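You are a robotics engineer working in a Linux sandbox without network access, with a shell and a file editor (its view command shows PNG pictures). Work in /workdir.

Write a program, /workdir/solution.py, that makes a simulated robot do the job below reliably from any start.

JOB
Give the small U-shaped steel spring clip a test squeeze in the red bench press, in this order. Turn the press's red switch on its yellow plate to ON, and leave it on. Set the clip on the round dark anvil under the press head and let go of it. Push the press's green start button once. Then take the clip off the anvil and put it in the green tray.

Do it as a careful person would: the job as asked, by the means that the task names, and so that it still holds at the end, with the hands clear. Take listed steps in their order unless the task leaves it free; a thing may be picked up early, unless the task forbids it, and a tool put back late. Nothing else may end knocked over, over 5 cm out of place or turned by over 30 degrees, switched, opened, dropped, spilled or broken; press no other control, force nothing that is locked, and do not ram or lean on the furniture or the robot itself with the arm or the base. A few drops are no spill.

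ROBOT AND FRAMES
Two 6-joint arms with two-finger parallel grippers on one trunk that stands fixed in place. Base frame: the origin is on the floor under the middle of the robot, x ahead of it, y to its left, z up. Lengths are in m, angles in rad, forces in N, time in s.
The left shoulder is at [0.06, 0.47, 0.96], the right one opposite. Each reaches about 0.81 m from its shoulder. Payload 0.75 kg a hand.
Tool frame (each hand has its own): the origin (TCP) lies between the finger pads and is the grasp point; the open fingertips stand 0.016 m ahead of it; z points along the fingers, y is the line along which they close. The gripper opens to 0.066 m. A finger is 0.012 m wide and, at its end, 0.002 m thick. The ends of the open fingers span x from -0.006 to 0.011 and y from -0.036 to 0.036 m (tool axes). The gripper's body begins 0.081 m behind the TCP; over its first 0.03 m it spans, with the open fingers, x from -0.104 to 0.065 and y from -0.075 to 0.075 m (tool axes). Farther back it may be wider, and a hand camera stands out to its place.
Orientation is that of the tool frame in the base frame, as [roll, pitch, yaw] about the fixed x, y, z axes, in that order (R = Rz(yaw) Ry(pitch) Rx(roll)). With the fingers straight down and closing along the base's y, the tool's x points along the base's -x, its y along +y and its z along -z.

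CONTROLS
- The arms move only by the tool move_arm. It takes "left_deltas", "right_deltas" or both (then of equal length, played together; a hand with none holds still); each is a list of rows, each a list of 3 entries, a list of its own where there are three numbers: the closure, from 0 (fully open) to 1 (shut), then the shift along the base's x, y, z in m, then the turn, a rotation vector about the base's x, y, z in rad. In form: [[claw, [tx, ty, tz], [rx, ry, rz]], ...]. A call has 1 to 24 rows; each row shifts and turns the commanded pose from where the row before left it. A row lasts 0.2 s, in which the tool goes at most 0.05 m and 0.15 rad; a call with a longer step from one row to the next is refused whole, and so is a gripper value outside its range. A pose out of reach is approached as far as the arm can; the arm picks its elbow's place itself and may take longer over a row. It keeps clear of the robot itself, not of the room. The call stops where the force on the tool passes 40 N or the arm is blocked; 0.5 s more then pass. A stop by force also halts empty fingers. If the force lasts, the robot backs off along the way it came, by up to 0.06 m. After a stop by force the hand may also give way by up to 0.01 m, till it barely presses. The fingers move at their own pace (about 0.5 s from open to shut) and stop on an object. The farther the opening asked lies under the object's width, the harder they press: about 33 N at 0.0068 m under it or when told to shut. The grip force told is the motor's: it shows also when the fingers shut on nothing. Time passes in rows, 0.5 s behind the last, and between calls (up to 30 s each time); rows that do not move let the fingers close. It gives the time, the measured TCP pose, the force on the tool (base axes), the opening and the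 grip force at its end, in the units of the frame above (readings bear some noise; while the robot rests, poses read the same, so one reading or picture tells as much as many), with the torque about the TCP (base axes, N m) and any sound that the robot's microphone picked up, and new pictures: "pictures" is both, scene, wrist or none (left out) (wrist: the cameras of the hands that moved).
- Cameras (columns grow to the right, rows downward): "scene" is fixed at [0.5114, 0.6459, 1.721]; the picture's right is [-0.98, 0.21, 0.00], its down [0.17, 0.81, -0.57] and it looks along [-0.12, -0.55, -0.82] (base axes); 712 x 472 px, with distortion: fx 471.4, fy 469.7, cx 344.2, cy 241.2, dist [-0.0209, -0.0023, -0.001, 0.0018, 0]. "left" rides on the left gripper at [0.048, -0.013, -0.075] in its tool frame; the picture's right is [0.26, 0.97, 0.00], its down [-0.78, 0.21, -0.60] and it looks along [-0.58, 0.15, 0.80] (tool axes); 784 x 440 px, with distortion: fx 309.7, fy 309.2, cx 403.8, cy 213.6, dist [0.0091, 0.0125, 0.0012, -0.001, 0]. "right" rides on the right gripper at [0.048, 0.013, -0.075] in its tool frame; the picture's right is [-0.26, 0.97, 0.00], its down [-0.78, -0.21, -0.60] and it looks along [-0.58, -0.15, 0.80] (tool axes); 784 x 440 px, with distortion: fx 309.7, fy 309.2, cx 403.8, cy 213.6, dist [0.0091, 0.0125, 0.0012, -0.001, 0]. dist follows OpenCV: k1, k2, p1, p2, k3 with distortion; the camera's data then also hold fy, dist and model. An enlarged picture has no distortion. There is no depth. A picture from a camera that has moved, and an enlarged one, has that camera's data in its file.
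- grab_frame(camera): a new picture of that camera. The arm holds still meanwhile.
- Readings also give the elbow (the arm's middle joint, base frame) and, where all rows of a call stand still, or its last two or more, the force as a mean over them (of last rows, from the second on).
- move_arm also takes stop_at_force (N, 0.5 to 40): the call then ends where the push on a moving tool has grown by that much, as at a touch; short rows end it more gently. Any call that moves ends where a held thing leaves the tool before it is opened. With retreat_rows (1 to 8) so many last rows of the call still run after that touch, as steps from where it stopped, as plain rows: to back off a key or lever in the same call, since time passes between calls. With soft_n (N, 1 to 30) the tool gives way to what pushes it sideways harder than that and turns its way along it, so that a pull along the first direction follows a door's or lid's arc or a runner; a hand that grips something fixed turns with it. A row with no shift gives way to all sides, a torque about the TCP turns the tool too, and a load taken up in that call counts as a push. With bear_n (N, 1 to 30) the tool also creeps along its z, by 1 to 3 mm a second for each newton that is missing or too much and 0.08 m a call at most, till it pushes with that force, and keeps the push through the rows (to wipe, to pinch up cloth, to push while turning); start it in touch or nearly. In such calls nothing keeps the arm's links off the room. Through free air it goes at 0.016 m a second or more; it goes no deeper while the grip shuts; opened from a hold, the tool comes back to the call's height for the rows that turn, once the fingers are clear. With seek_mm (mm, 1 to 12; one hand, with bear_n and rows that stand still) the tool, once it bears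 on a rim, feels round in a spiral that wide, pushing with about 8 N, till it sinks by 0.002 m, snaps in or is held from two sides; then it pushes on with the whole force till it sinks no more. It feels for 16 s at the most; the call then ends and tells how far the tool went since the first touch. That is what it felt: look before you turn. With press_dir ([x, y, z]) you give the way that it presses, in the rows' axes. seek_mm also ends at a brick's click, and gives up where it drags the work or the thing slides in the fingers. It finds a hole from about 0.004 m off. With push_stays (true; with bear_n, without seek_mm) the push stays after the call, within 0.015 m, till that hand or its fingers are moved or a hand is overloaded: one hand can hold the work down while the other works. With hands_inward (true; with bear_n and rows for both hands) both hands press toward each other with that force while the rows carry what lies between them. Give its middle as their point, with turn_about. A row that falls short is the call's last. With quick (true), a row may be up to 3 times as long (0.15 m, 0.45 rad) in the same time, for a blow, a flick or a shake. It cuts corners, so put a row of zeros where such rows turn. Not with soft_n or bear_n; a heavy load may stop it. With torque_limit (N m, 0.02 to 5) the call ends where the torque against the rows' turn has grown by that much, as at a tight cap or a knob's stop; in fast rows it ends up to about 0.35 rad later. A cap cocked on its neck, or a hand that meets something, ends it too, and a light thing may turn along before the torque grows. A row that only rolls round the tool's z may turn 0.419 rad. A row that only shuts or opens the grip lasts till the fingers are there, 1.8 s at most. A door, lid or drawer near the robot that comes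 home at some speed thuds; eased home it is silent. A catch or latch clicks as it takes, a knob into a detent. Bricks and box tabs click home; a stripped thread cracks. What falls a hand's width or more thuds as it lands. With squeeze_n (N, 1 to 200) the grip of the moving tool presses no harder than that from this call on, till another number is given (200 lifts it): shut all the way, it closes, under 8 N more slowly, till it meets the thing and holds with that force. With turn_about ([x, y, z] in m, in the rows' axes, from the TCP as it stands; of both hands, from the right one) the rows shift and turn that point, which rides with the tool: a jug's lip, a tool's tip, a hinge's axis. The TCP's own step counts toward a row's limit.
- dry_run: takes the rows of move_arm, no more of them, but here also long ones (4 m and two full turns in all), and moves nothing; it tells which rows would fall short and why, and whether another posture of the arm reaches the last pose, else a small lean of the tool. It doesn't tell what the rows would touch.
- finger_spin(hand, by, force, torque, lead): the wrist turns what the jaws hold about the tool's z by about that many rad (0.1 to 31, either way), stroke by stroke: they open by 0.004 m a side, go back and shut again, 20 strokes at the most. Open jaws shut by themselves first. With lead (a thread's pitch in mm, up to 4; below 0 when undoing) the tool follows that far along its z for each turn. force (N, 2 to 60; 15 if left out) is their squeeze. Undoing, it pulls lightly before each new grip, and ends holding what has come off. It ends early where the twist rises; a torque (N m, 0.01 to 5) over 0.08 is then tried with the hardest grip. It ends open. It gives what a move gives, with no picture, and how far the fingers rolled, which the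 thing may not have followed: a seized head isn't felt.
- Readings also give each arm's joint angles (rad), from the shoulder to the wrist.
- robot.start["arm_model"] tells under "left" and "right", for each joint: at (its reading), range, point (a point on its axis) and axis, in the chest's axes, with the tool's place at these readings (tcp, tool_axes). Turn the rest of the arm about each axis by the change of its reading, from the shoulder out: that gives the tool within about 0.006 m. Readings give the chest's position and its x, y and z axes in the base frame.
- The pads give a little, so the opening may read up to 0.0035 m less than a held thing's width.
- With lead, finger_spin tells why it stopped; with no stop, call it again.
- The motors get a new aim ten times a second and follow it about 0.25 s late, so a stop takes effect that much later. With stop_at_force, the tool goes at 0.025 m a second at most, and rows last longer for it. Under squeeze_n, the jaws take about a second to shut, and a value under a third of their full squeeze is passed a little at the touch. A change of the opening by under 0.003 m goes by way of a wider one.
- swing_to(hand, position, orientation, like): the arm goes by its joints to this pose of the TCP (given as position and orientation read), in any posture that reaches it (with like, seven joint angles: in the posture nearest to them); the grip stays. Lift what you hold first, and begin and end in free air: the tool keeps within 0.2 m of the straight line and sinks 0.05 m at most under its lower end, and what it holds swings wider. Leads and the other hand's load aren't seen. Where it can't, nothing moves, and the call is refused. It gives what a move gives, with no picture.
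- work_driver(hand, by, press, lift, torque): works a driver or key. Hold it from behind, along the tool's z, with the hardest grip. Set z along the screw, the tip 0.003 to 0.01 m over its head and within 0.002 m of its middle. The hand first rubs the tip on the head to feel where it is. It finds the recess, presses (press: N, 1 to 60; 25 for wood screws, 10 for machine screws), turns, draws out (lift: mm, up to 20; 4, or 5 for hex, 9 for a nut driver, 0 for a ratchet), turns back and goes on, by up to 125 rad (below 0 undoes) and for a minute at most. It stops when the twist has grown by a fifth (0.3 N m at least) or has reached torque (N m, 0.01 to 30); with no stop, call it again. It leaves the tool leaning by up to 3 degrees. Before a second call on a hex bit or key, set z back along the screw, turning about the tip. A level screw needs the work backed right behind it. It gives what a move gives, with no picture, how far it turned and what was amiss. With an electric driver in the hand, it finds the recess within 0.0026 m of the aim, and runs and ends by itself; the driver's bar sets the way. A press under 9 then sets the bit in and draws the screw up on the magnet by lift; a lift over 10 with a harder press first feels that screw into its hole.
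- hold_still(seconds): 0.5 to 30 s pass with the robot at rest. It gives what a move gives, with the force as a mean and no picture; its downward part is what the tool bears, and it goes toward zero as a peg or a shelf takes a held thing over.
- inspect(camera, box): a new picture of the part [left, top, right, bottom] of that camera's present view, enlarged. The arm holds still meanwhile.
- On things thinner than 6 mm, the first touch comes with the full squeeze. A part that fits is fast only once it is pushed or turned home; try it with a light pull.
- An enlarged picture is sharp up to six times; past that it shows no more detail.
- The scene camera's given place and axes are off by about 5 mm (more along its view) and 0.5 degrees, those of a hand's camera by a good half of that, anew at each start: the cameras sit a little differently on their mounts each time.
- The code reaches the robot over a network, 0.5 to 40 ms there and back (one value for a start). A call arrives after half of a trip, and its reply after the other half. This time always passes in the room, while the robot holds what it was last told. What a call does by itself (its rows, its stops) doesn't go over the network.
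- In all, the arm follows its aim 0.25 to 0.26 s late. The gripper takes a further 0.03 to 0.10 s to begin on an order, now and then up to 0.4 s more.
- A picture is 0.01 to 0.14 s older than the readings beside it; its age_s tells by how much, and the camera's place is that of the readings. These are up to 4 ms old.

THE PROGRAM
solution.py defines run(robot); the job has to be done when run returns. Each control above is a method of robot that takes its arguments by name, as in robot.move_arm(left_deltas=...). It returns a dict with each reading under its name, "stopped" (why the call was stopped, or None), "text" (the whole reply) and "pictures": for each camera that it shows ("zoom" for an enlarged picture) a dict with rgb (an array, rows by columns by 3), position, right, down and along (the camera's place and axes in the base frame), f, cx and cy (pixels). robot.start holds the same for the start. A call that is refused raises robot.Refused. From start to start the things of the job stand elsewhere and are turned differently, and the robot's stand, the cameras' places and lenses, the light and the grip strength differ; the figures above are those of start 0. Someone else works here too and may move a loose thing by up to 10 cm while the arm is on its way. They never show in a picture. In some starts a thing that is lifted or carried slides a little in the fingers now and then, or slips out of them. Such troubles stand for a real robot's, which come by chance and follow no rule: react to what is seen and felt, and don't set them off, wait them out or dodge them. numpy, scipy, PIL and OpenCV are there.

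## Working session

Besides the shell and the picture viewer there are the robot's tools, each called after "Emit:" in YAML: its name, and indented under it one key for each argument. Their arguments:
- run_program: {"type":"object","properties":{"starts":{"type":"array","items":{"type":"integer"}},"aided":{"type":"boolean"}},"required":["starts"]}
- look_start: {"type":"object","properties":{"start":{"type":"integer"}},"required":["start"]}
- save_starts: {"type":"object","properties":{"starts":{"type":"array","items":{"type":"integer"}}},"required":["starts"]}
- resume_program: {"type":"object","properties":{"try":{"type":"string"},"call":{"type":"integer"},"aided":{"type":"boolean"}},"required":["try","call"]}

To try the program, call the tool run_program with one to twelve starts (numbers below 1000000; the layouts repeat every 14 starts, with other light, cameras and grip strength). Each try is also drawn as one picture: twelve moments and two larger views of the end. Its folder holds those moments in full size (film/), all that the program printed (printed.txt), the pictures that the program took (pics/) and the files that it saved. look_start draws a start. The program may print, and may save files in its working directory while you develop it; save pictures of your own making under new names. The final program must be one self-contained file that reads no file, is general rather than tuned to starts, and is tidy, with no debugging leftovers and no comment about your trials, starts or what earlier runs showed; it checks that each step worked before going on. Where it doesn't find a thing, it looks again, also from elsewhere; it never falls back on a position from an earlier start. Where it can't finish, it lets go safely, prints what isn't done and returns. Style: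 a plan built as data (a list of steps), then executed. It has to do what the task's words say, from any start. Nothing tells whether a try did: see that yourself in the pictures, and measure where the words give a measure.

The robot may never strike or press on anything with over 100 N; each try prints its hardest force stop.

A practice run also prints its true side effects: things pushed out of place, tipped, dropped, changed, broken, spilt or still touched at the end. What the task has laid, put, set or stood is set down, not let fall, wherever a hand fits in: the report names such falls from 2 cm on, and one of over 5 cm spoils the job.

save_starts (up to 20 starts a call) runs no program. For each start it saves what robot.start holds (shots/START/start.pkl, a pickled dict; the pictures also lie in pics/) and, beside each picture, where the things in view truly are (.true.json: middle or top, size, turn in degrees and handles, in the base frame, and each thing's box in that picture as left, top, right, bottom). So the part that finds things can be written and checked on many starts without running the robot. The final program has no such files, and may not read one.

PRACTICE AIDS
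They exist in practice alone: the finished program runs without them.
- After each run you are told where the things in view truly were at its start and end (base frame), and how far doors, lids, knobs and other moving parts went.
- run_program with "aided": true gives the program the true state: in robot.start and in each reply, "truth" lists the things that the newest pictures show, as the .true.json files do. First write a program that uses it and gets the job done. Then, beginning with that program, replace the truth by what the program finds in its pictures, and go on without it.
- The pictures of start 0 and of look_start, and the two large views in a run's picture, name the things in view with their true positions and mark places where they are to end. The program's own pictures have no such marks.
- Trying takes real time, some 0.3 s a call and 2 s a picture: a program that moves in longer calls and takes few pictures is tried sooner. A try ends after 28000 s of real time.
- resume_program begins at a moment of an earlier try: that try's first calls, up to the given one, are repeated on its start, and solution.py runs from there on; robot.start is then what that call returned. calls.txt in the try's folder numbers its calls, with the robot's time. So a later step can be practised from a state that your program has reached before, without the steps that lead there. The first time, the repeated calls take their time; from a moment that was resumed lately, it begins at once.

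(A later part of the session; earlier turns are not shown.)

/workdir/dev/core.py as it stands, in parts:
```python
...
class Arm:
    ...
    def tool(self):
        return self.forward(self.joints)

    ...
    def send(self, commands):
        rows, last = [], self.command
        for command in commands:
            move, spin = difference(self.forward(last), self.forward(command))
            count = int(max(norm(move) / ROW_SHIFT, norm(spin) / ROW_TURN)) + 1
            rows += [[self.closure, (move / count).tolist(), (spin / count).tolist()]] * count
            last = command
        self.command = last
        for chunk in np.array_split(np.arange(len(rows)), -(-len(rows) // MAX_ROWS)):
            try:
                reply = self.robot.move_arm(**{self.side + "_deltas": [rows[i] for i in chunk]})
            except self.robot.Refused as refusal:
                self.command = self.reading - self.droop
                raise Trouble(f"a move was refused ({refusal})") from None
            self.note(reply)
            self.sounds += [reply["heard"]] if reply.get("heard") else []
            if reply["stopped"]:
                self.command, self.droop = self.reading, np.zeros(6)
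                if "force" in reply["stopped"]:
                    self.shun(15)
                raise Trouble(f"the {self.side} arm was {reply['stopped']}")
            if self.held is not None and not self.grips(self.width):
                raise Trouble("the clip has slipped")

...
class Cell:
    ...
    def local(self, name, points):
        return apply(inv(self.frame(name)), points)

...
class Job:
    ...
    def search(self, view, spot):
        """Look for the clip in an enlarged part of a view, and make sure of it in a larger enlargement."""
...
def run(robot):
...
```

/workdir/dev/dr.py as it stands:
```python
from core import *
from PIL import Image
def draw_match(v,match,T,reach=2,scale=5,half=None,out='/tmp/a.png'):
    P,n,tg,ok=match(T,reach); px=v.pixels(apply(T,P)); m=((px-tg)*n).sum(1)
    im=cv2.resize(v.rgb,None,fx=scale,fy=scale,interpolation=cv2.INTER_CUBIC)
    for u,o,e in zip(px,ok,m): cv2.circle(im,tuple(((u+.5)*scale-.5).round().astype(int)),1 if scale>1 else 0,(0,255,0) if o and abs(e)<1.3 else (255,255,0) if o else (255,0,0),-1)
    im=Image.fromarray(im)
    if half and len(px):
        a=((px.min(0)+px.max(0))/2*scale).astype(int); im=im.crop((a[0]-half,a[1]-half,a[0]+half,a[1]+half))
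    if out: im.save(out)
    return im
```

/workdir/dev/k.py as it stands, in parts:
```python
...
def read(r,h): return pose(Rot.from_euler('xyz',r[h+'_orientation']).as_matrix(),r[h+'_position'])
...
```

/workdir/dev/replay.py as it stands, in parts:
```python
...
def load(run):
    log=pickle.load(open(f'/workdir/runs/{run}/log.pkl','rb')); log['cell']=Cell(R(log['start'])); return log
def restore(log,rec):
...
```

View /tmp/v.png

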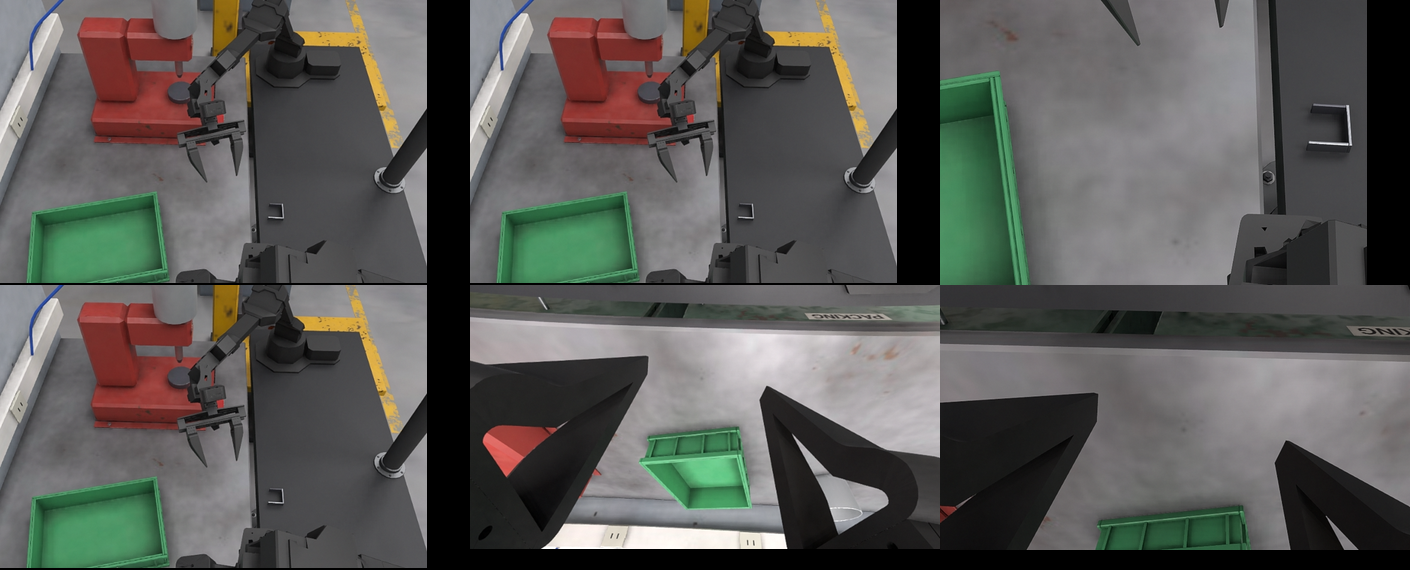

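```bash
cd /workdir; cat > dev/t37.py <<'E'
from replay import *
import glob,re
np.set_printoptions(precision=0)
for f in sorted(glob.glob('/workdir/runs/0*/log.txt')):
    txt=open(f).read().split('\n'); run=f.split('/')[-2]
    idx=[k for k,l in enumerate(txt) if 'PRINT' in l and ('left the tool' in l or 'has slipped' in l)]
    if not idx or int(run[:3]) in (22,23,25): continue
    try: log=load(run)
    except Exception as e: continue
    for k in idx:
        try:
            plan=[l for l in txt[:k] if 'PLAN' in l][-1]; side=plan.split('PLAN ')[1].split()[0]; step=[l for l in txt[:k] if '== p' in l][-1][-4:]
            no=int(re.search(r'#(\d+)',[l for l in txt[k:] if 'clip #' in l][0]).group(1)); rec=[r for r in log['recs'] if r['no']==no][0]; c,v,_=restore(log,rec); arm=c.arms[side=='right']
            land=[re.search(r'true \[(.*?)\] \S+ tilt (\S+?)\)',l).groups() for l in txt[k:] if 'clip #' in l and 'True' in l and 'true [' in l][0]
            T=c.local('press',[arm.tool[:3,3]])[0]*1e3; P=np.array(land[0].split(),float)
            print(run,step,re.search(r'w\d+ \S+ h\S+ d\d+',plan).group(0),re.search(r'row \d+|slipped',txt[k]).group(0),'tool',T,'landed',P,'tilt',land[1],'dist %.0f'%norm((T-P)[:2]))
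        except Exception as e: print(run,'?',repr(e)[:50])
E
python3 dev/t37.py
```

```text
014_start13 pick w44 (0.40,0.08,0.90) h14 d75 row 11 tool [-274.  594.  209.] landed [-123.  199.  -79.] tilt 0 dist 423
015_start31 pick w44 (0.52,0.22,0.90) h17 d25 row 12 tool [-276.  542.  208.] landed [-24. 273. -79.] tilt 0 dist 368
020_start37  put w44 (0.38,0.08,0.90) h14 d25 row 8 tool [-131.  119.   78.] landed [-123.  137.  -79.] tilt 0 dist 20
020_start37 pick w44 (0.38,0.02,0.89) h-11 d25 row 12 tool [-182.  151.  -33.] landed [-153.  153.  -79.] tilt 0 dist 29
020_start38 pick w44 (0.38,0.18,0.90) h-69 d75 slipped tool [-129.  418.   16.] landed [-137.  450.  -91.] tilt 90 dist 33
020_start38 pick w44 (0.38,0.18,0.90) h-69 d75 row 2 tool [-129.  418.   16.] landed [-137.  450.  -91.] tilt 90 dist 33
030_start102  put w44 (0.29,0.15,0.89) h105 d25 row 6 tool [-123.  371.  130.] landed [-277.  337. -118.] tilt 90 dist 158
030_start109 pick w44 (0.56,0.14,0.90) h-25 d75 slipped tool [ 56. 316.   9.] landed [ 55. 315. -91.] tilt 90 dist 2
```

```bash
cd /workdir; wc -l parts/*.py; cat parts/5_plan.py
```

```text
  247 parts/1_shapes.py
  190 parts/2_arm.py
  302 parts/3_view.py
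  319 parts/4_cell.py
  207 parts/5_plan.py
  363 parts/6_job.py
 1628 total
# ---------------------------------------------------------------- choosing poses, grips and paths

STANDOFF, LIFT = 0.07, 0.006
DETOURS = [(0, 0.05), (0, 0.12), (0, 0.2), (0.06, 0.02), (0.1, 0.1), (0.18, 0.16)]     # toward the shoulder, up
SIDESTEPS = [(-0.06, 0, 0), (-0.06, 0.12, 0), (-0.06, -0.12, 0)]                        # away from the press
TRANSFER_COST, USUAL_GAP_COST = 3.0, 0.3
SPAN = 2 * CLIP_HALF[Y]
Grip = namedtuple("Grip", "tool width cost")    # the tool's pose in the clip's frame


def tip_at(depth):
    """Puts the fingertips so far past the origin."""
    return pose(position=(0, 0, depth) - FINGERTIP)


def all_grips():
    """Across both legs, deep or shallow; across the edges of one leg; or on the faces of one leg."""
    angle, roll = grid(deg(np.arange(5, 360, 10)), [0, np.pi])
    around = turn(Y, angle) @ turn(Z, roll)
    kinds = [(shift(z=0.008) @ around @ tip_at(0.008), SPAN, 0), (around @ tip_at(0.004), SPAN, 1)]
    for y in np.array([1, -1]) * (SPAN - SHEET) / 2:
        kinds += [(shift(y=y, z=0.004) @ turn(Z, deg(90)) @ around @ tip_at(0.01), 2 * CLIP_HALF[X], 2),
                  (shift(y=y, z=0.007) @ around @ tip_at(0.008), SHEET, 4)]
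    grips = Grip(np.vstack([k[0] for k in kinds]), *np.repeat([k[1:] for k in kinds], len(angle), 0).T)
    through_base = (grips.width == SHEET) & (grips.tool[:, Z, Z] > 0.3)
    return Grip(*(a[~through_base] for a in grips))


GRIPS = all_grips()


def backed(tool, distance=STANDOFF):
    """A pose just off the ground and back along the fingers."""
    return shift(z=LIFT) @ tool @ shift(z=-distance)


def clearance(cell, arm, q, opening, spare=(), held=None):
    """The least gap between the things and an arm in each of some postures."""
    tool, (elbow, wrist) = arm.forward(q), arm.links(q)
    limbs = [elbow + t * (wrist - elbow) for t in (0.4, 0.6, 0.8, 1)] + [wrist + 0.04 * tool[..., :3, 2]]
    small = np.vstack(both_fingers(FINGER_SKIN, opening) + ([] if held is None else [apply(held, CLIP_SKIN)]))
    return np.min([cell.gaps(np.stack(limbs, -2), spare).min(-1) - 0.038,
                   cell.gaps(apply(tool, HAND_SKIN), spare).min(-1) - 0.003,
                   cell.gaps(apply(tool, small), spare).min(-1) + 0.004], 0)


def lifted(cell, arm, tool):
    """Where to take a clip just gripped: as straight up as room and reach allow, so that it stays over its ground."""
    for back in (0, 0.02, 0.04):
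        goal = shift(z=STANDOFF - LIFT - back) @ backed(tool, back)
        q = arm.line(goal, backed(tool, 0))
        if np.isfinite(arm.strain(q)).all() and clearance(cell, arm, q, arm.opening, held=arm.held).min() > 0.015:
            return goal
    return backed(tool)


def posture_costs(arm, q):
    """Cost of going through each of some runs of postures."""
    cost = arm.strain(q).max(1) + 0.05 * (q[:, 0, 3] ** 2 + q[:, 0, 5] ** 2)
    return np.where(np.isnan(cost) | (np.abs(np.diff(q, axis=1)) > 1).any((1, 2)), np.inf, cost)


def pose_costs(cell, arm, tools, opening, spare=(), room=0.012):
    """Cost of going through each of some runs of poses: awkward postures and tight gaps count."""
    q = arm.solve(tools)
    cost = posture_costs(arm, q)
    for stage in range(q.shape[1]):
        left = np.isfinite(cost)
        gap = clearance(cell, arm, q[left, stage], opening, spare)
        cost[left] += ((room / np.maximum(gap, 1e-3)) ** 2 / q.shape[1]
                       + np.select([gap < 0.2 * room, gap < 0.45 * room], [np.inf, 5]))
    return cost


def cheapest(costs, what):
    if not np.isfinite(costs).any():
        raise Trouble(f"there is no way to {what}")
    return np.unravel_index(np.argmin(costs), np.shape(costs))


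def leg(cell, arm, a, b):
    """The cost of going from one posture to another, and the gaps on the way. A held clip is to stay low."""
    q = np.linspace(a, b, 20)
    gap = clearance(cell, arm, q, arm.opening, held=arm.held)
    risk = (0.04 / np.maximum(gap, 0.002)) ** 2
    if arm.held is not None:
        points = arm.forward(q)[:, :3, 3]
        risk += 10 * (points[:, Z] - cell.bench) + 200 * np.maximum(-0.15 - cell.local("press", points)[:, X], 0)
    return norm(b - a) * (1 + risk.mean()), gap


def travel(cell, arm, goal, tolerance=0.006):
    """Go to a pose through free air, by way of up to two other postures."""
    def detours(q):
        tool = arm.forward(q)
        inward = unit((arm.shoulder - tool[:3, 3]) * (1, 1, 0))
        others = arm.solve(pose(position=[back * inward + (0, 0, up) for back, up in DETOURS] + SIDESTEPS) @ tool)
        return [q, *others[np.isfinite(arm.strain(others))]]
    start, end = arm.joints, arm.solve(goal)
    if not np.isfinite(end).all():
        raise Trouble("a pose is out of reach")
    at_ends = clearance(cell, arm, np.array([start, end]), arm.opening, held=arm.held).min() - 0.002
    firsts = [(q, leg(cell, arm, start, q)) for q in detours(start)]
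    lasts = [(q, leg(cell, arm, q, end)) for q in detours(end)]
    least, route = np.inf, []
    for (a, first), (b, last) in itertools.product(firsts, lasts):
        if first[0] + norm(b - a) + last[0] < least:
            costs, gaps = zip(first, leg(cell, arm, a, b), last)
            cost = sum(costs) + (1000 if np.min(gaps) < min(0.012, at_ends) else 0)
            if cost < least and np.min(gaps) >= min(0.002, at_ends):
                least, route = cost, zip((start, a, b), (a, b, end), gaps)
    cheapest(least, f"move the {arm.side} arm there")
    for a, b, gap in route:
        if np.abs(b - a).max() > 0.005:
            arm.follow(b, FAST if gap.min() > 0.035 and arm.held is None else STEADY)
    arm.settle(goal, tolerance)


def viewpoints(cell, arm, target, distance, dip):
    """Poses from which a hand's camera sees a point, dipped about so much, and their costs."""
    heading, dips, roll, far = grid(deg(np.arange(-90, 91, 15)), deg(np.arange(20, 101, 10)), [0, np.pi], [1, 1.4, 2])
    tools = pose(position=target) @ pointing(heading, dips, roll) @ shift(0.4 * distance * far, 0, -distance * far)
    cost = pose_costs(cell, arm, tools[:, None], OPEN, room=0.05) + (dips - dip) ** 2 + 0.3 * heading ** 2 + far
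    sight = np.linspace(target, (tools @ inv(arm.lens))[:, :3, 3], 20)[2:]
    return tools, cost + 5 * (cell.gaps(sight, [CLIP_BOX]).min(0) < 0)


def placements(spots, rests):
    """Poses of the clip lying on each spot in each of some ways, turned all round."""
    spot, yaw, rest = grid(np.arange(len(spots)), deg(np.arange(0, 360, 15)), rests)
    return pose(position=spots[spot]) @ turn(Z, yaw) @ RESTS[rest]


def free_spots(cell):
    """Clear spots on the bench beside the press, where the clip can be set down and gripped anew."""
    side = np.sign(cell.local("press", [cell.frame("tray")[:3, 3]])[0, Y])
    spots = apply(cell.frame("press"), np.stack(grid([-0.12, -0.04], side * np.arange(0.2, 0.45, 0.06), [BENCH]), -1))
    gap = cell.gaps(spots + (0, 0, 0.06), [CLIP_BOX])
    return spots[(gap > 0.045) & (cell.ground(spots) == 0)][:6]


def holds(cell, places, grips):
    """The ways to hold the clip at some places: rows of side, place and grip, and their postures' costs."""
    upward = np.einsum("pi,gij->pgj", places[:, Z], grips.tool)
    under_ram = (norm(cell.local("press", places[:, :3, 3])[:, :2], axis=1) < 0.02) & (places[:, Z, Z] > 0.9)
    barred = under_ram[:, None] & (grips.width < SPAN)          # only the gap between the legs passes under the ram
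    place, grip = np.nonzero((upward[..., Z] < -0.3) & (np.abs(upward[..., Y]) < 0.2) & ~barred)
    tools = (places[place] @ grips.tool[grip])[:, None]
    costs = np.array([posture_costs(arm, arm.solve(tools)) for arm in cell.arms])
    side, index = np.nonzero(np.isfinite(costs))
    return side, place[index], grip[index], costs[side, index]


def wide_for(width):
    return min(width + 0.0225, OPEN)


def alike(place, other):
    """A pose of the clip, or the same with its legs swapped: whichever is turned more like another."""
    return place if place[:3, Y] @ other[:3, Y] > 0 else place @ turn(Z, np.pi)


def setting_down(cell, arm, place):
    """The tool's pose that puts the held clip at a place. The clip may lean a little where the hand needs the room."""
    lean, middle = deg(np.arange(-10, 11, 2)), pose(position=arm.held[:3, 3])
    tools = place @ inv(arm.held) @ middle @ turn(Y, lean) @ inv(middle)
    runs = np.stack([tools, backed(tools, 0.025)], 1)
    best, = cheapest(pose_costs(cell, arm, runs, wide_for(arm.width), room=0.006) + 100 * lean ** 2,
                     "set the clip down as it is held")
    return tools[best]


def next_transfer(cell, targets, surcharge):
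    """The arm, grip and place that begin the cheapest chain of transfers from where the clip is to a target.

    Places, and arms with a grip, are the nodes of a graph. Gaps are worked out along its best chains only."""
    holder, grips = cell.holder, GRIPS
    stops = placements(free_spots(cell), sorted({UPRIGHT, *ON_EDGES, cell.rest}))
    places = np.vstack([targets, stops] + ([] if holder else [cell.frame("clip")[None]]))
    if holder:
        grips = Grip(*(np.concatenate([[a], b]) for a, b in zip((inv(holder.held), holder.width, 0), GRIPS)))
    side, place, grip, cost = holds(cell, places, grips)
    hand, nodes = len(places) + 2 * grip + side, len(places) + 2 * len(grips.cost)
    start = len(places) + cell.arms.index(holder) if holder else len(places) - 1
    tolls = np.r_[surcharge, TRANSFER_COST * np.where(stops[:, Z, Z] > 0.9, 0.5, 1.5), 0][place] + grips.cost[grip] / 2
    cost, unchecked = cost + tolls + USUAL_GAP_COST, np.ones(len(cost), bool)
    while True:
        graph = csr_matrix((cost, (place, hand)), (nodes, nodes))
        so_far = dijkstra(graph, False, start)
        to_go, onward, _ = dijkstra(graph, False, range(len(targets)), return_predecessors=True, min_only=True)
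        cheapest(to_go[start], "move the clip on from where it is")
        chain = cost + np.minimum(so_far[place] + to_go[hand], so_far[hand] + to_go[place])
        chain[~unchecked] = np.inf
        if chain.min() > to_go[start] + 1e-6:
            break
        batch = np.argsort(chain)[:min(200, np.isfinite(chain).sum())]
        for k, width in set(zip(side[batch], grips.width[grip[batch]])):
            some = batch[(side[batch] == k) & (grips.width[grip[batch]] == width)]
            tools = places[place[some]] @ grips.tool[grip[some]]
            runs = np.stack([tools, backed(tools, 0.025), backed(tools)], 1)
            cost[some] = tolls[some] + pose_costs(cell, cell.arms[k], runs, wide_for(width), [CLIP_BOX])
        unchecked[batch] = False
    first = start if holder else onward[start]
    grip, side = divmod(first - len(places), 2)
    return cell.arms[side], Grip(*(a[grip] for a in grips)), places[onward[first]]
```

```bash
cd /workdir; cat parts/6_job.py
```

```text
# ---------------------------------------------------------------- the job

ATTEMPTS = 12
# The way of the shut fingers, from the bar's middle, as they push its upper end over from OFF to ON.
SWITCH_SWEEP = np.array([(0, 34, 9.5), (0, 23, 12.5), (0, 18, 16), (0, 12, 19.5), (0, 4, 22), (0, -3, 22.5),
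                         (0, -8, 22.5), (0, -12, 22.5), (0, -16, 21)]) / 1000


class Job:
    """The steps. Each looks at how things stand, so it can be made again after trouble."""

    def __init__(self, robot):
        self.robot, self.cell = robot, Cell(robot)
        self.sighted = set()                    # sides of the arms whose errors have been measured
        self.active = None                      # the arm at work
        self.set_down = False                   # whether the clip last left the fingers on purpose
        self.started, self.idle_gap = False, 1  # whether the button has been pushed; the gap under the resting ram
        self.troubled, self.undone = False, []  # whether the last attempt failed; what has been given up

    # Moving about and looking

    def park(self, arm, heading=0.0):
        goal = pose(position=arm.shoulder + (0.18, 0, 0.21)) @ pointing(heading, deg(90))
        move, spin = difference(arm.tool, goal)
        if norm(move) > 0.06 or norm(spin) > 0.3:
            travel(self.cell, arm, goal, 0.03)

    def engage(self, arm):
        """Clear the other arm away, and measure this one's errors before it goes near anything."""
        for other in self.cell.arms:
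            if other is not arm:
                self.park(other)
        self.active = arm
        if arm.side not in self.sighted:
            front = apply(self.cell.frame("press"), [(-0.05, 0, 0)])[0]
            if not any(self.cell.sight_press(view) for view in self.look_round(arm, front, 0.2, deg(60), 3)):
                raise Trouble(f"the {arm.side} hand's camera does not find the press")
            self.sighted.add(arm.side)

    def look_round(self, arm, target, distance, dip, count):
        """Pictures of a point from several sides."""
        tools, cost = viewpoints(self.cell, arm, target, distance, dip)
        eyes = (tools @ inv(arm.lens))[:, :3, 3]
        for _ in range(count):
            if np.isfinite(cost).any():
                best = np.argmin(cost)
                travel(self.cell, arm, tools[best], 0.02)
                yield self.cell.hand_view(arm)
                cost[norm(eyes - eyes[best], axis=1) < 0.1] = np.inf

    def look_at_press(self, arm):
        view = self.cell.hand_view(arm)
        if not self.cell.sight_press(view):
            raise Trouble("the press is not seen where it should be")
        return view

    def look_at_clip(self, arm):
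        view = self.cell.hand_view(arm)
        self.cell.sight_press(view.without([CLIP_BOX], self.cell.placer(view, "clip")(self.cell.belief), 4))
        if not self.cell.spot_clip(view, self.cell.spot("clip"), 0.024, 0.2):
            raise Trouble("the clip is not where it should be")

    def overviews(self):
        """Pictures of the whole bench: from the fixed camera, then from those on the hands."""
        yield self.cell.scene_view()
        for arm, heading in itertools.product(self.cell.arms, deg([-50, 0, 50])):
            self.park(arm, heading)
            yield self.cell.hand_view(arm)

    def look_by_hand(self, spot):
        """A picture of a spot from whichever hand gets there best, each time from another side."""
        arm = min(self.cell.arms, key=lambda a: viewpoints(self.cell, a, spot, 0.2, deg(70))[1].min())
        self.engage(arm)
        for view in self.look_round(arm, spot, 0.2, deg(70), 1):
            self.cell.sight_press(view)
            arm.shun(1)
            return view
        return self.cell.scene_view()

    def search(self, view, spot):
        """Look for the clip in an enlarged part of a view, and make sure of it in a larger enlargement."""
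        cell = self.cell
        for radius, reach, least in ((0.15, 0.125, 0.25), (0.05, 0.012, 0.4)):
            zoom = cell.enlarged(view, spot, radius)
            if zoom is None or not cell.spot_clip(zoom, spot, reach, least):
                cell.known.discard("clip")
                return False
            spot = cell.spot("clip")
        return True

    def locate_clip(self):
        """Look wherever the clip is most likely: with the fixed camera if that shows the place, else with a hand."""
        cell = self.cell
        spots = np.stack(grid(np.arange(-0.2, 0.25, 0.03), np.arange(-0.5, 0.9, 0.03), [BENCH]), -1)
        spots = apply(cell.frame("press"), spots)
        spots[:, Z] += cell.ground(spots)
        spots = spots[cell.gaps(spots + (0, 0, 0.015)) > 0.006]
        last = cell.foot if cell.belief["clip"].any() else (cell.spot("press") + cell.spot("tray")) / 2 - (0.1, 0, 0)
        odds, unseen = 1 / (1 + (norm((spots - last)[:, :2], axis=1) / 0.12) ** 4), np.ones(len(spots))
        near = np.exp(-(cdist(spots, spots) / 0.12) ** 4)
        for _ in range(12):
            view = cell.scene_view()
            from_afar, by_hand = (near * odds * unseen * cell.in_sight(view, spots)).sum(1), (near * odds).sum(1)
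            if from_afar.max() > 0.3 * by_hand.max():
                best = from_afar.argmax()
                unseen *= 1 - near[best] * cell.in_sight(view, spots)
            else:
                best = by_hand.argmax()
                view = self.look_by_hand(spots[best])
            if self.search(view, spots[best]):
                return
            odds *= 1 - near[best] * np.where(cell.in_sight(view, spots), 0.9, 0.3)
        raise Trouble("the clip is not to be seen")

    # Working the controls

    def line_up(self, strokes, surcharge, spare, what):
        """Go before the cheapest of some strokes (runs of poses in the press's frame); gives the arm and the stroke."""
        cell = self.cell
        strokes = np.concatenate([backed(strokes[:, :1]), strokes, backed(strokes[:, -1:])], 1)
        costs = [pose_costs(cell, arm, cell.frame("press") @ strokes, 0, spare) + 0.2 * (arm is not self.active)
                 for arm in cell.arms]
        side, best = cheapest(costs + surcharge, what)
        self.engage(cell.arms[side])
        travel(cell, cell.arms[side], cell.frame("press") @ strokes[best, 0])
        return cell.arms[side], strokes[best]

    def push(self, arm, stroke):
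        """Take the shut fingers through a stroke till the control is heard or holds them up, and draw back."""
        stroke, nudge = self.cell.frame("press") @ stroke, np.zeros(3)
        arm.sounds.clear()
        arm.grip(0)
        arm.glide(stroke[0], stroke[1])
        arm.settle(stroke[1], 0.0018)
        with suppress(Trouble):
            for tool in stroke[2:-1]:
                if not arm.sounds:
                    arm.follow(arm.solve(pose(position=nudge) @ tool), SLOW, touching=True)
                    nudge = np.clip(nudge + (0.6, 0, 0.4) * difference(arm.tool, tool)[0], -0.003, 0.003)
        arm.follow(arm.line(stroke[-1]), STEADY)
        arm.grip(OPEN)

    # Handling the clip

    def pick(self, arm, grip):
        cell = self.cell
        self.engage(arm)
        planned = cell.frame("clip")
        travel(cell, arm, backed(planned @ grip.tool))
        for distance in (0.03, None):
            self.look_at_clip(arm)
            found = alike(cell.frame("clip"), planned)
            goal = found @ grip.tool
            runs = np.array([[goal, backed(goal, 0.03)]])
            if (norm(difference(planned, found)[1]) > 0.35
                    or np.isinf(pose_costs(cell, arm, runs, wide_for(grip.width), [CLIP_BOX], 0.006))):
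                raise Trouble("the clip lies otherwise than was thought")
            if distance:
                arm.reach(backed(goal, distance), 0.005)
        if wide_for(grip.width) < OPEN:
            arm.grip(wide_for(grip.width))
        arm.reach(goal)
        seat = inv(goal) @ arm.tool
        arm.grip(0)
        cell.known.discard("clip")
        if not arm.grips(grip.width):
            arm.grip(wide_for(grip.width))
            raise Trouble("the fingers missed the clip")
        arm.held = inv(goal @ shift(seat[X, 3], 0, seat[Z, 3]) @ turn(Y, seat[X, Z])) @ cell.frame("clip")
        arm.width, self.set_down = grip.width, False
        arm.glide(backed(goal, 0), lifted(cell, arm, goal))

    def put(self, arm, place, grip):
        """Set the held clip down at a place given in the press's frame."""
        cell = self.cell
        place = alike(place, place @ grip.tool @ arm.held)
        spot = (cell.frame("press") @ place)[None, :3, 3]
        ground = cell.ground(spot)
        travel(cell, arm, backed(cell.frame("press") @ place @ inv(arm.held)))
        if ground == TRAY_FLOOR:
            cell.follow_tray()
        for distance in (0.025, 0):
            view = cell.hand_view(arm)
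            cell.sight_held(arm, view)
            cell.sight_press(view.without([CLIP_BOX], view.tool @ arm.held, 4))
            if cell.ground(spot) != ground:
                raise Trouble("the tray has been moved")
            goal = setting_down(cell, arm, cell.frame("press") @ place)
            arm.reach(backed(goal, distance), 0.005 if distance else 0.0025)
        arm.follow(arm.line(shift(z=-0.003) @ goal), SLOW, touching=True)
        cell.expect_clip(cell.frame("press") @ place)
        arm.held, self.set_down = None, True
        arm.grip(wide_for(arm.width))
        arm.glide(backed(goal, 0.015), backed(goal))
        if arm.closure:
            arm.grip(OPEN)
        self.look_at_clip(arm)

    def bring(self, name, targets, surcharge, arrived):
        """Move the clip, in as many transfers as it takes, to one of some poses in a thing's frame."""
        cell = self.cell
        for _ in range(6):
            cell.follow_tray()
            if not cell.holder and "clip" not in cell.known:
                self.locate_clip()
            if self.set_down and arrived(cell.local(name, [cell.spot("clip")])[0]):
                return
            arm, grip, place = next_transfer(cell, cell.frame(name) @ targets, surcharge)
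            place = inv(cell.frame("press")) @ place
            if not cell.holder:
                self.pick(arm, grip)
            self.put(arm, place, grip)
        raise Trouble("the clip does not get there")

    # The steps

    def survey(self):
        cell = self.cell
        cell.find(cell.scene_view(), "press")
        for arm in cell.arms:
            self.park(arm)
        for view in self.overviews():
            cell.find(view, "press")
            if "press" in cell.known and cell.find(view, "tray"):
                return self.locate_clip()
        raise Trouble("the press and the tray are not both to be seen")

    def switch_on(self):
        def is_on(slack):
            angle = self.cell.switch_angle(self.look_at_press(arm))
            return angle is not None and angle > SWITCH_ON - slack
        heading, dip, roll = grid(deg([-20, -10, 0, 10]), deg([35, 45, 55]), [0, np.pi])
        strokes = pose(position=SWITCH + SWITCH_SWEEP) @ (pointing(heading, dip, roll) @ tip_at(0.014))[:, None]
        surcharge = 4 * (heading - deg(-10)) ** 2 + 4 * (dip - deg(45)) ** 2
        arm, stroke = self.line_up(strokes, surcharge, [BAR, KNOB], "turn the switch")
        if is_on(deg(4)):
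            return
        for again in (False, True):
            self.push(arm, stroke)
            if is_on(deg(8 if arm.sounds or again else 2)):
                return
        raise Trouble("the switch is not seen at ON")

    def load(self):
        targets = placements(np.zeros((1, 3)), [UPRIGHT])
        self.bring("press", targets, np.abs(targets[:, Y, X]),
                   lambda spot: self.cell.rest == UPRIGHT and norm(spot[:2]) < 0.007)

    def start_press(self):
        """A push that was heard, or that moved the ram, is never made again."""
        if self.started:
            return
        heading, dip = grid(deg([-10, 0, 10]), deg([20, 25, 30, 35]))
        touch = pose(position=BUTTON) @ pointing(heading, dip) @ tip_at(0)
        strokes = np.stack([shift(x=-0.01) @ touch, shift(x=0.007) @ touch], 1)
        for again in (False, True):
            arm, stroke = self.line_up(strokes, 10 * heading ** 2 + dip, [CAP, BEZEL, PRESS_BODY], "push the button")
            view = self.look_at_press(arm)
            angle = self.cell.switch_angle(view)
            if again or angle is None or angle > SWITCH_ON - deg(10):
                break
            self.switch_on()
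        self.idle_gap = self.cell.ram_gap(view)
        try:
            self.push(arm, stroke)
        finally:
            self.started = bool(arm.sounds)
        if self.cell.ram_gap(self.look_at_press(arm)) < 0.5 * self.idle_gap:
            self.started = True
        elif self.started:
            self.undone.append("the squeeze (the button clicked, but the ram was not seen to come down)")
        else:
            raise Trouble("the press has not started")

    def await_ram(self):
        for seconds in (6, 3, 3, 8):
            self.robot.hold_still(seconds=seconds)
            if self.cell.ram_gap(self.look_at_press(self.active)) > 0.85 * self.idle_gap - 0.05:
                return
        raise Trouble("the ram has not risen")

    def unload(self):
        spots = np.stack(grid([-0.08, -0.04, 0, 0.04, 0.08], [-0.035, 0, 0.035], [TRAY_FLOOR]), -1)
        targets = placements(spots, [UPRIGHT])
        self.bring("tray", targets, 5 * norm(targets[:, :2, 3], axis=1),
                   lambda spot: (np.abs(spot) < TRAY_HALF - TRAY_WALL).all())

    def let_go(self):
        """Set down a clip that is still held: on a free spot if that can be done, else straight below."""
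        cell = self.cell
        if cell.holder:
            spots = inv(cell.frame("press")) @ placements(free_spots(cell), range(len(RESTS)))
            with suppress(Trouble):
                self.bring("press", spots, np.zeros(len(spots)), lambda spot: True)
        arm = cell.holder
        if arm:
            points = apply(arm.tool @ arm.held, CLIP_SKIN)
            with suppress(Trouble):
                arm.glide(shift(z=(cell.bench + cell.ground(points) - points[:, Z]).max()) @ arm.tool)
            arm.held = None
            arm.grip(wide_for(arm.width))
            self.recover()

    def clear_hands(self):
        for arm in self.cell.arms:
            self.park(arm)

    # Carrying the steps out

    def recover(self):
        """After trouble: see whether the clip is still held, and draw back out of a tight place."""
        cell, arm = self.cell, self.active
        if arm is None:
            return
        arm.shun(1)
        if arm.held is not None:
            place, arm.held = arm.tool @ arm.held, None
            with suppress(Trouble):
                arm.grip(0)
            if arm.grips(arm.width):
                arm.held = inv(arm.tool) @ place
            else:
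                cell.expect_clip(place)
        if clearance(cell, arm, arm.joints[None], arm.opening, held=arm.held) < 0.035:
            path = arm.line(backed(arm.tool))
            arm.follow(np.vstack([arm.joints, path[np.isfinite(path).all(1)]]), SLOW)
        if arm.held is None and arm.closure:
            arm.grip(OPEN)

    def carry_out(self, name, step):
        """Attempt a step till it works; tells whether it did."""
        for _ in range(ATTEMPTS):
            try:
                if self.troubled:
                    self.recover()
                self.troubled = False
                step(self)
                return True
            except Exception as trouble:
                self.troubled = True
                print(f"Trouble, trying to {name}: {trouble}.")
        return False


PLAN = [("find the press, the tray and the clip", Job.survey),
        ("turn the switch to ON", Job.switch_on),
        ("set the clip on the anvil", Job.load),
        ("push the start button", Job.start_press),
        ("wait for the ram to rise", Job.await_ram),
        ("put the clip in the tray", Job.unload),
        ("see that the switch is still ON", Job.switch_on)]
ENDING = [("let go of the clip", Job.let_go),           # these follow however far the plan got
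          ("clear the hands", Job.clear_hands)]


def run(robot):
    job = Job(robot)
    for number, (name, step) in enumerate(PLAN):
        if not job.carry_out(name, step):
            job.undone += [name for name, _ in PLAN[number:]]
            break
    job.undone += [name for name, step in ENDING if not job.carry_out(name, step)]
    print(f"Not done: {'; '.join(job.undone)}." if job.undone else "Done.")
```

```bash
cd /workdir; cat parts/2_arm.py; sed -n 1,110p parts/1_shapes.py
```

```text
# ---------------------------------------------------------------- the arms

JOINTS = [0, 1, 3, 4, 5, 6]                     # the third of the seven is fixed
PLAY = deg([0.15, 0.3, 0.7, 0.2, 0.2, 0.15])    # about how far friction lets a joint trail its command
PLAY_BY_REACH = deg([0, 2.1, 0, 0, 0, 0])       # and how much more for each metre that the wrist is held out
NEARLY = deg([0.1, 0.12, 0.15, 0.3, 0.25, 0.4])
ROW_SHIFT, ROW_TURN, MAX_ROWS = 0.048, 0.14, 24
FAST, STEADY, SLOW = 0.04, 0.025, 0.008         # metres a row


class Arm:
    """Kinematics of one arm, and moves that make up for its joints' friction.

    Joint angles are the true ones: the readings plus the errors in the belief."""

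    def __init__(self, robot, side, belief):
        self.robot, self.side, self.belief = robot, side, belief
        model = robot.start["arm_model"][side]
        points = np.add(model["point"], robot.start["chest position"])
        self.shoulder, self.sense = points[1], np.sign(model["axis"][0][2])
        upper = points[3] - points[1]
        self.upper, self.fore = norm(upper), norm(points[5] - points[3])
        self.hand = norm(np.subtract(model["tcp"], model["point"][5]))
        yaw = self.sense * model["at"][0]
        self.lean = np.arctan2(upper @ (np.cos(yaw), np.sin(yaw), 0), upper[2]) - model["at"][1]
        self.low, self.high = np.array(model["range"])[JOINTS].T
        self.note(robot.start)
        self.command = self.reading                 # the joint angles last asked for
        self.droop = np.zeros(6)                    # where a joint would rest, seen from its command
        self.stickiness = np.ones(6)                # each joint's play, as a multiple of the usual
        self.closure = 0.0
        self.held, self.width = None, 0.0           # pose of the clip in the tool frame, and its width there
        self.sore = []                              # postures in which there was trouble, each with a cost
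        self.lens = inv(View(robot.start["pictures"][side]).told) @ self.forward(self.reading)
        self.lens_error, self.finger_pictures = np.eye(4), []
        self.last_look = None                       # joint angles at the last picture
        self.sounds = []

    def note(self, reply):
        side = self.side
        rotation = Rotation.from_euler("xyz", reply[side + "_orientation"]).as_matrix()
        self.reading = self.solve(pose(rotation, reply[side + "_position"]))
        told = np.array(reply[side + "_joint angles"])[JOINTS]
        if not np.abs(self.reading - told).max() < 0.02:
            self.reading = told
        self.opening = reply[side + "_gripper_width"]

    @property
    def joints(self):
        return self.reading + self.belief[self.side]

    @property
    def tool(self):
        return self.forward(self.joints)

    def links(self, q):
        """Elbow and wrist points."""
        yaw = self.sense * q[..., 0]

        def link(pitch):
            return np.stack([np.sin(pitch) * np.cos(yaw), np.sin(pitch) * np.sin(yaw), np.cos(pitch)], -1)
        elbow = self.shoulder + self.upper * link(q[..., 1] + self.lean)
        return elbow, elbow + self.fore * link(q[..., 1] + q[..., 2])

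    def forward(self, q):
        s = self.sense
        return (pose(position=self.links(q)[1]) @ turn(Z, s * q[..., 0]) @ turn(Y, q[..., 1] + q[..., 2])
                @ turn(Z, s * q[..., 3]) @ turn(Y, q[..., 4]) @ turn(Z, s * q[..., 5]) @ shift(z=self.hand))

    def solve(self, tool):
        """Joint angles with the elbow up and the wrist bent forward; NaN where out of reach."""
        wrist = tool[..., :3, 3] - self.hand * tool[..., :3, 2] - self.shoulder
        yaw, span = np.arctan2(wrist[..., 1], wrist[..., 0]), norm(wrist, axis=-1)
        with np.errstate(invalid="ignore"):
            bend = np.arccos((span ** 2 - self.upper ** 2 - self.fore ** 2) / (2 * self.upper * self.fore))
        pitch = np.arccos(wrist[..., 2] / span) - np.arctan2(self.fore * np.sin(bend),
                                                             self.upper + self.fore * np.cos(bend))
        rest = turn(Y, -pitch - bend) @ turn(Z, -yaw) @ tool
        return np.stack([self.sense * yaw, pitch - self.lean, bend + self.lean,
                         self.sense * np.arctan2(rest[..., 1, 2], rest[..., 0, 2]),
                         np.arccos(np.clip(rest[..., 2, 2], -1, 1)),
                         self.sense * np.arctan2(rest[..., 2, 1], -rest[..., 2, 0])], -1)

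    def strain(self, q):
        """Cost of a posture: it grows near joint limits, a straight elbow and a straight wrist."""
        room = np.stack([np.minimum(q - self.low, self.high - q).min(-1) - 0.13,
                         q[..., 2] - self.lean - 0.38, q[..., 4] - 0.22, 1.75 - np.abs(q[..., 0])], -1)
        cost = (np.maximum(1 - room / (0.3, 0.4, 0.55, 0.1), 0) ** 2 * (1, 2.5, 3, 1)).sum(-1)
        cost = cost + sum(toll * np.exp(-((q - sore) ** 2).sum(-1) / 0.1) for sore, toll in self.sore)
        return np.where((room > 0).all(-1), cost, np.inf)

    def shun(self, toll):
        """Make postures like the present one dearer."""
        self.sore.append((self.joints, toll))

    def line(self, goal, start=None):
        """Postures that take the tool straight to a pose."""
        start = self.tool if start is None else start
        move, spin = difference(start, goal)
        t = np.linspace(0, 1, int(max(norm(move) / 0.01, norm(spin) / 0.05)) + 2)[1:, None]
        rotations = Rotation.from_rotvec(t * spin).as_matrix() @ start[:3, :3]
        return self.solve(pose(rotations, start[:3, 3] + t * move))

    def paced(self, path, pace):
        """A path of postures cut into rows, easing in and out."""
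        path = np.vstack([np.linspace(a, b, 12, endpoint=False) for a, b in zip(path, path[1:])] + [path[-1]])
        tools = self.forward(path)
        move, spin = difference(tools[:-1], tools[1:])
        effort = np.maximum(norm(move, axis=1), np.abs(np.diff(path, axis=0)).max(1) * 0.25) / pace
        rows = np.r_[0, np.cumsum(np.maximum(effort, norm(spin, axis=1) * 0.3 / pace) + 1e-9)]
        t = np.linspace(0, 1, int(rows[-1] * 1.2) + 2)[1:]
        t = t - 0.1 * np.sin(2 * np.pi * t) / np.pi
        return np.stack([np.interp(t * rows[-1], rows, column) for column in path.T], -1)

    def usual_play(self, q):
        return PLAY + PLAY_BY_REACH * norm((self.links(q)[1] - self.shoulder)[:2])

    def follow(self, path, pace, touching=False):
        """Go through postures. Each joint is led by its play; play and droop are learnt in free air."""
        path = np.atleast_2d(path)
        if not np.isfinite(path).all():
            raise Trouble("a pose is out of reach")
        aims = self.paced(np.vstack([self.joints, path]), pace) - self.belief[self.side]
        short, old_lag = np.abs(aims - self.reading).max() < 0.05, self.reading - self.command
        lead = old_lead = np.clip((self.droop - old_lag) / (self.stickiness * self.usual_play(self.reading)), -1, 1)
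        commands = []
        for aim, step in zip(aims, np.diff(aims, axis=0, prepend=[self.reading])):
            usual = self.usual_play(aim)
            lead = np.clip(lead + step / (0.1 * usual), -1, 1)
            commands.append(aim - self.droop + lead * self.stickiness * usual)
        self.send(commands)
        if not touching:
            lag = self.reading - self.command
            felt = np.clip((old_lag - lag) / (lead - old_lead + 1e-9) / usual, 0.65, 1.4)
            self.stickiness = np.where(short & (np.abs(lead - old_lead) > 1.5), felt, self.stickiness)
            play = self.stickiness * usual
            droop = np.clip(self.droop, lag - play, lag + play)
            self.droop = np.clip(np.where(np.abs(lead) > 0.99, lag + lead * play, droop), -0.12, 0.12)
        if norm(difference(self.tool, self.forward(path[-1]))[0]) > 0.05:
            raise Trouble("the arm did not get there")

    def send(self, commands):
        rows, last = [], self.command
        for command in commands:
            move, spin = difference(self.forward(last), self.forward(command))
            count = int(max(norm(move) / ROW_SHIFT, norm(spin) / ROW_TURN)) + 1
            rows += [[self.closure, (move / count).tolist(), (spin / count).tolist()]] * count
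            last = command
        self.command = last
        for chunk in np.array_split(np.arange(len(rows)), -(-len(rows) // MAX_ROWS)):
            try:
                reply = self.robot.move_arm(**{self.side + "_deltas": [rows[i] for i in chunk]})
            except self.robot.Refused as refusal:
                self.command = self.reading - self.droop
                raise Trouble(f"a move was refused ({refusal})") from None
            self.note(reply)
            self.sounds += [reply["heard"]] if reply.get("heard") else []
            if reply["stopped"]:
                self.command, self.droop = self.reading, np.zeros(6)
                if "force" in reply["stopped"]:
                    self.shun(15)
                raise Trouble(f"the {self.side} arm was {reply['stopped']}")
            if self.held is not None and not self.grips(self.width):
                raise Trouble("the clip has slipped")

    def grips(self, width):
        return -0.005 < self.opening - width < 0.004

    def settle(self, goal, tolerance):
        """Correct what is left between the tool and a pose; joints that are nearly there stay."""
        aim = self.solve(goal)
        for _ in range(4):
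            move, spin = difference(self.tool, goal)
            if norm(move) < tolerance and norm(spin) < 10 * tolerance:
                break
            self.follow(np.where(np.abs(aim - self.joints) < NEARLY, self.joints, aim), SLOW)

    def reach(self, goal, tolerance=0.0025):
        self.follow(self.line(goal), SLOW)
        self.settle(goal, tolerance)

    def glide(self, *goals):
        """Go slowly along straight lines from pose to pose."""
        self.follow(np.vstack([self.line(goal, start) for goal, start in zip(goals, (None, *goals))]), SLOW)

    def grip(self, opening):
        self.closure = float(np.clip(1 - opening / OPEN, 0, 1))
        self.send([self.command] * 2)


"""Test-squeeze a U-shaped spring clip in a bench press, then put it in the tray.

The press, the tray and the clip are found by fitting their shapes to camera pictures.
The same fits tell how far each arm's true joint angles lie from their readings.
Grips and paths are chosen against a model of the cell, and each step is checked.
"""
import copy
import itertools
from collections import namedtuple
from contextlib import suppress

import cv2
import numpy as np
from numpy.linalg import inv, norm
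from scipy.sparse import csr_matrix
from scipy.sparse.csgraph import dijkstra
from scipy.spatial import ConvexHull
from scipy.spatial.distance import cdist
from scipy.spatial.transform import Rotation

cv2.setNumThreads(1)


class Trouble(Exception):
    """An attempt did not work; it may be made again."""


# ---------------------------------------------------------------- poses and solids

X, Y, Z = range(3)
deg = np.radians


def pose(rotation=np.eye(3), position=(0, 0, 0)):
    """Homogeneous transform; both arguments may be stacks."""
    rotation, position = np.asarray(rotation), np.asarray(position)
    out = np.zeros(np.broadcast_shapes(rotation.shape[:-2], position.shape[:-1]) + (4, 4))
    out[..., :3, :3], out[..., :3, 3], out[..., 3, 3] = rotation, position, 1
    return out


def shift(x=0.0, y=0.0, z=0.0):
    return pose(position=np.stack(np.broadcast_arrays(x, y, z), -1))


def turn(axis, angle):
    i, j = (axis + 1) % 3, (axis + 2) % 3
    out = np.zeros(np.shape(angle) + (4, 4))
    out[..., axis, axis] = out[..., 3, 3] = 1
    out[..., i, i] = out[..., j, j] = np.cos(angle)
    out[..., j, i], out[..., i, j] = np.sin(angle), -np.sin(angle)
    return out


def twist(v):
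    """Transform from a shift and a rotation vector."""
    v = np.array(v, float)
    return pose(Rotation.from_rotvec(v[..., 3:]).as_matrix(), v[..., :3])


def difference(a, b):
    """Shift and rotation vector, in base axes, that lead from pose a to pose b."""
    rotation = b[..., :3, :3] @ np.swapaxes(a[..., :3, :3], -1, -2)
    return b[..., :3, 3] - a[..., :3, 3], Rotation.from_matrix(rotation).as_rotvec()


def pointing(heading, dip, roll=0.0):
    """Tool orientation with the fingers on a heading, dipped below the level."""
    return turn(Z, heading) @ turn(Y, np.pi / 2 + np.asarray(dip)) @ turn(Z, roll)


def apply(transform, points):
    return np.asarray(points) @ np.swapaxes(transform[..., :3, :3], -1, -2) + transform[..., None, :3, 3]


def unit(v):
    return v / (norm(v, axis=-1, keepdims=True) + 1e-12)


def grid(*axes):
    """All combinations of the values given, as one flat array for each axis."""
    return [a.ravel() for a in np.meshgrid(*axes, indexing="ij")]


def box(low, high, bevel=0.0):
    middle, half = np.add(low, high) / 2, np.abs(np.subtract(high, low)) / 2
    signs = np.array(list(itertools.product((-1, 1), repeat=3)))
    if not bevel:
        return middle + signs * half
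    return np.vstack([middle + signs * (half - bevel * (1 - e)) for e in np.eye(3)])


def lathe(origin, axis, *rings, sides=24):
    """Points of a round body, from (height, radius) rings about an axis."""
    a = np.arange(sides) * 2 * np.pi / sides
    return origin + np.vstack([np.roll(np.c_[np.full(sides, h), r * np.cos(a), r * np.sin(a)], axis, 1)
                               for h, r in rings])


def prism(corners, y0, y1):
    return np.array([(x, y, z) for x, z in corners for y in (y0, y1)])


def beads(edges, gap):
    """Points along line segments, and the number of the segment that each lies on."""
    counts = np.ceil(norm(edges[:, 1] - edges[:, 0], axis=1) / gap).astype(int)
    index = np.repeat(np.arange(len(edges)), counts)
    t = ((np.cumsum(counts)[index] - np.arange(len(index)) - 0.5) / counts[index])[:, None]
    return edges[index, 0] * (1 - t) + edges[index, 1] * t, index
```

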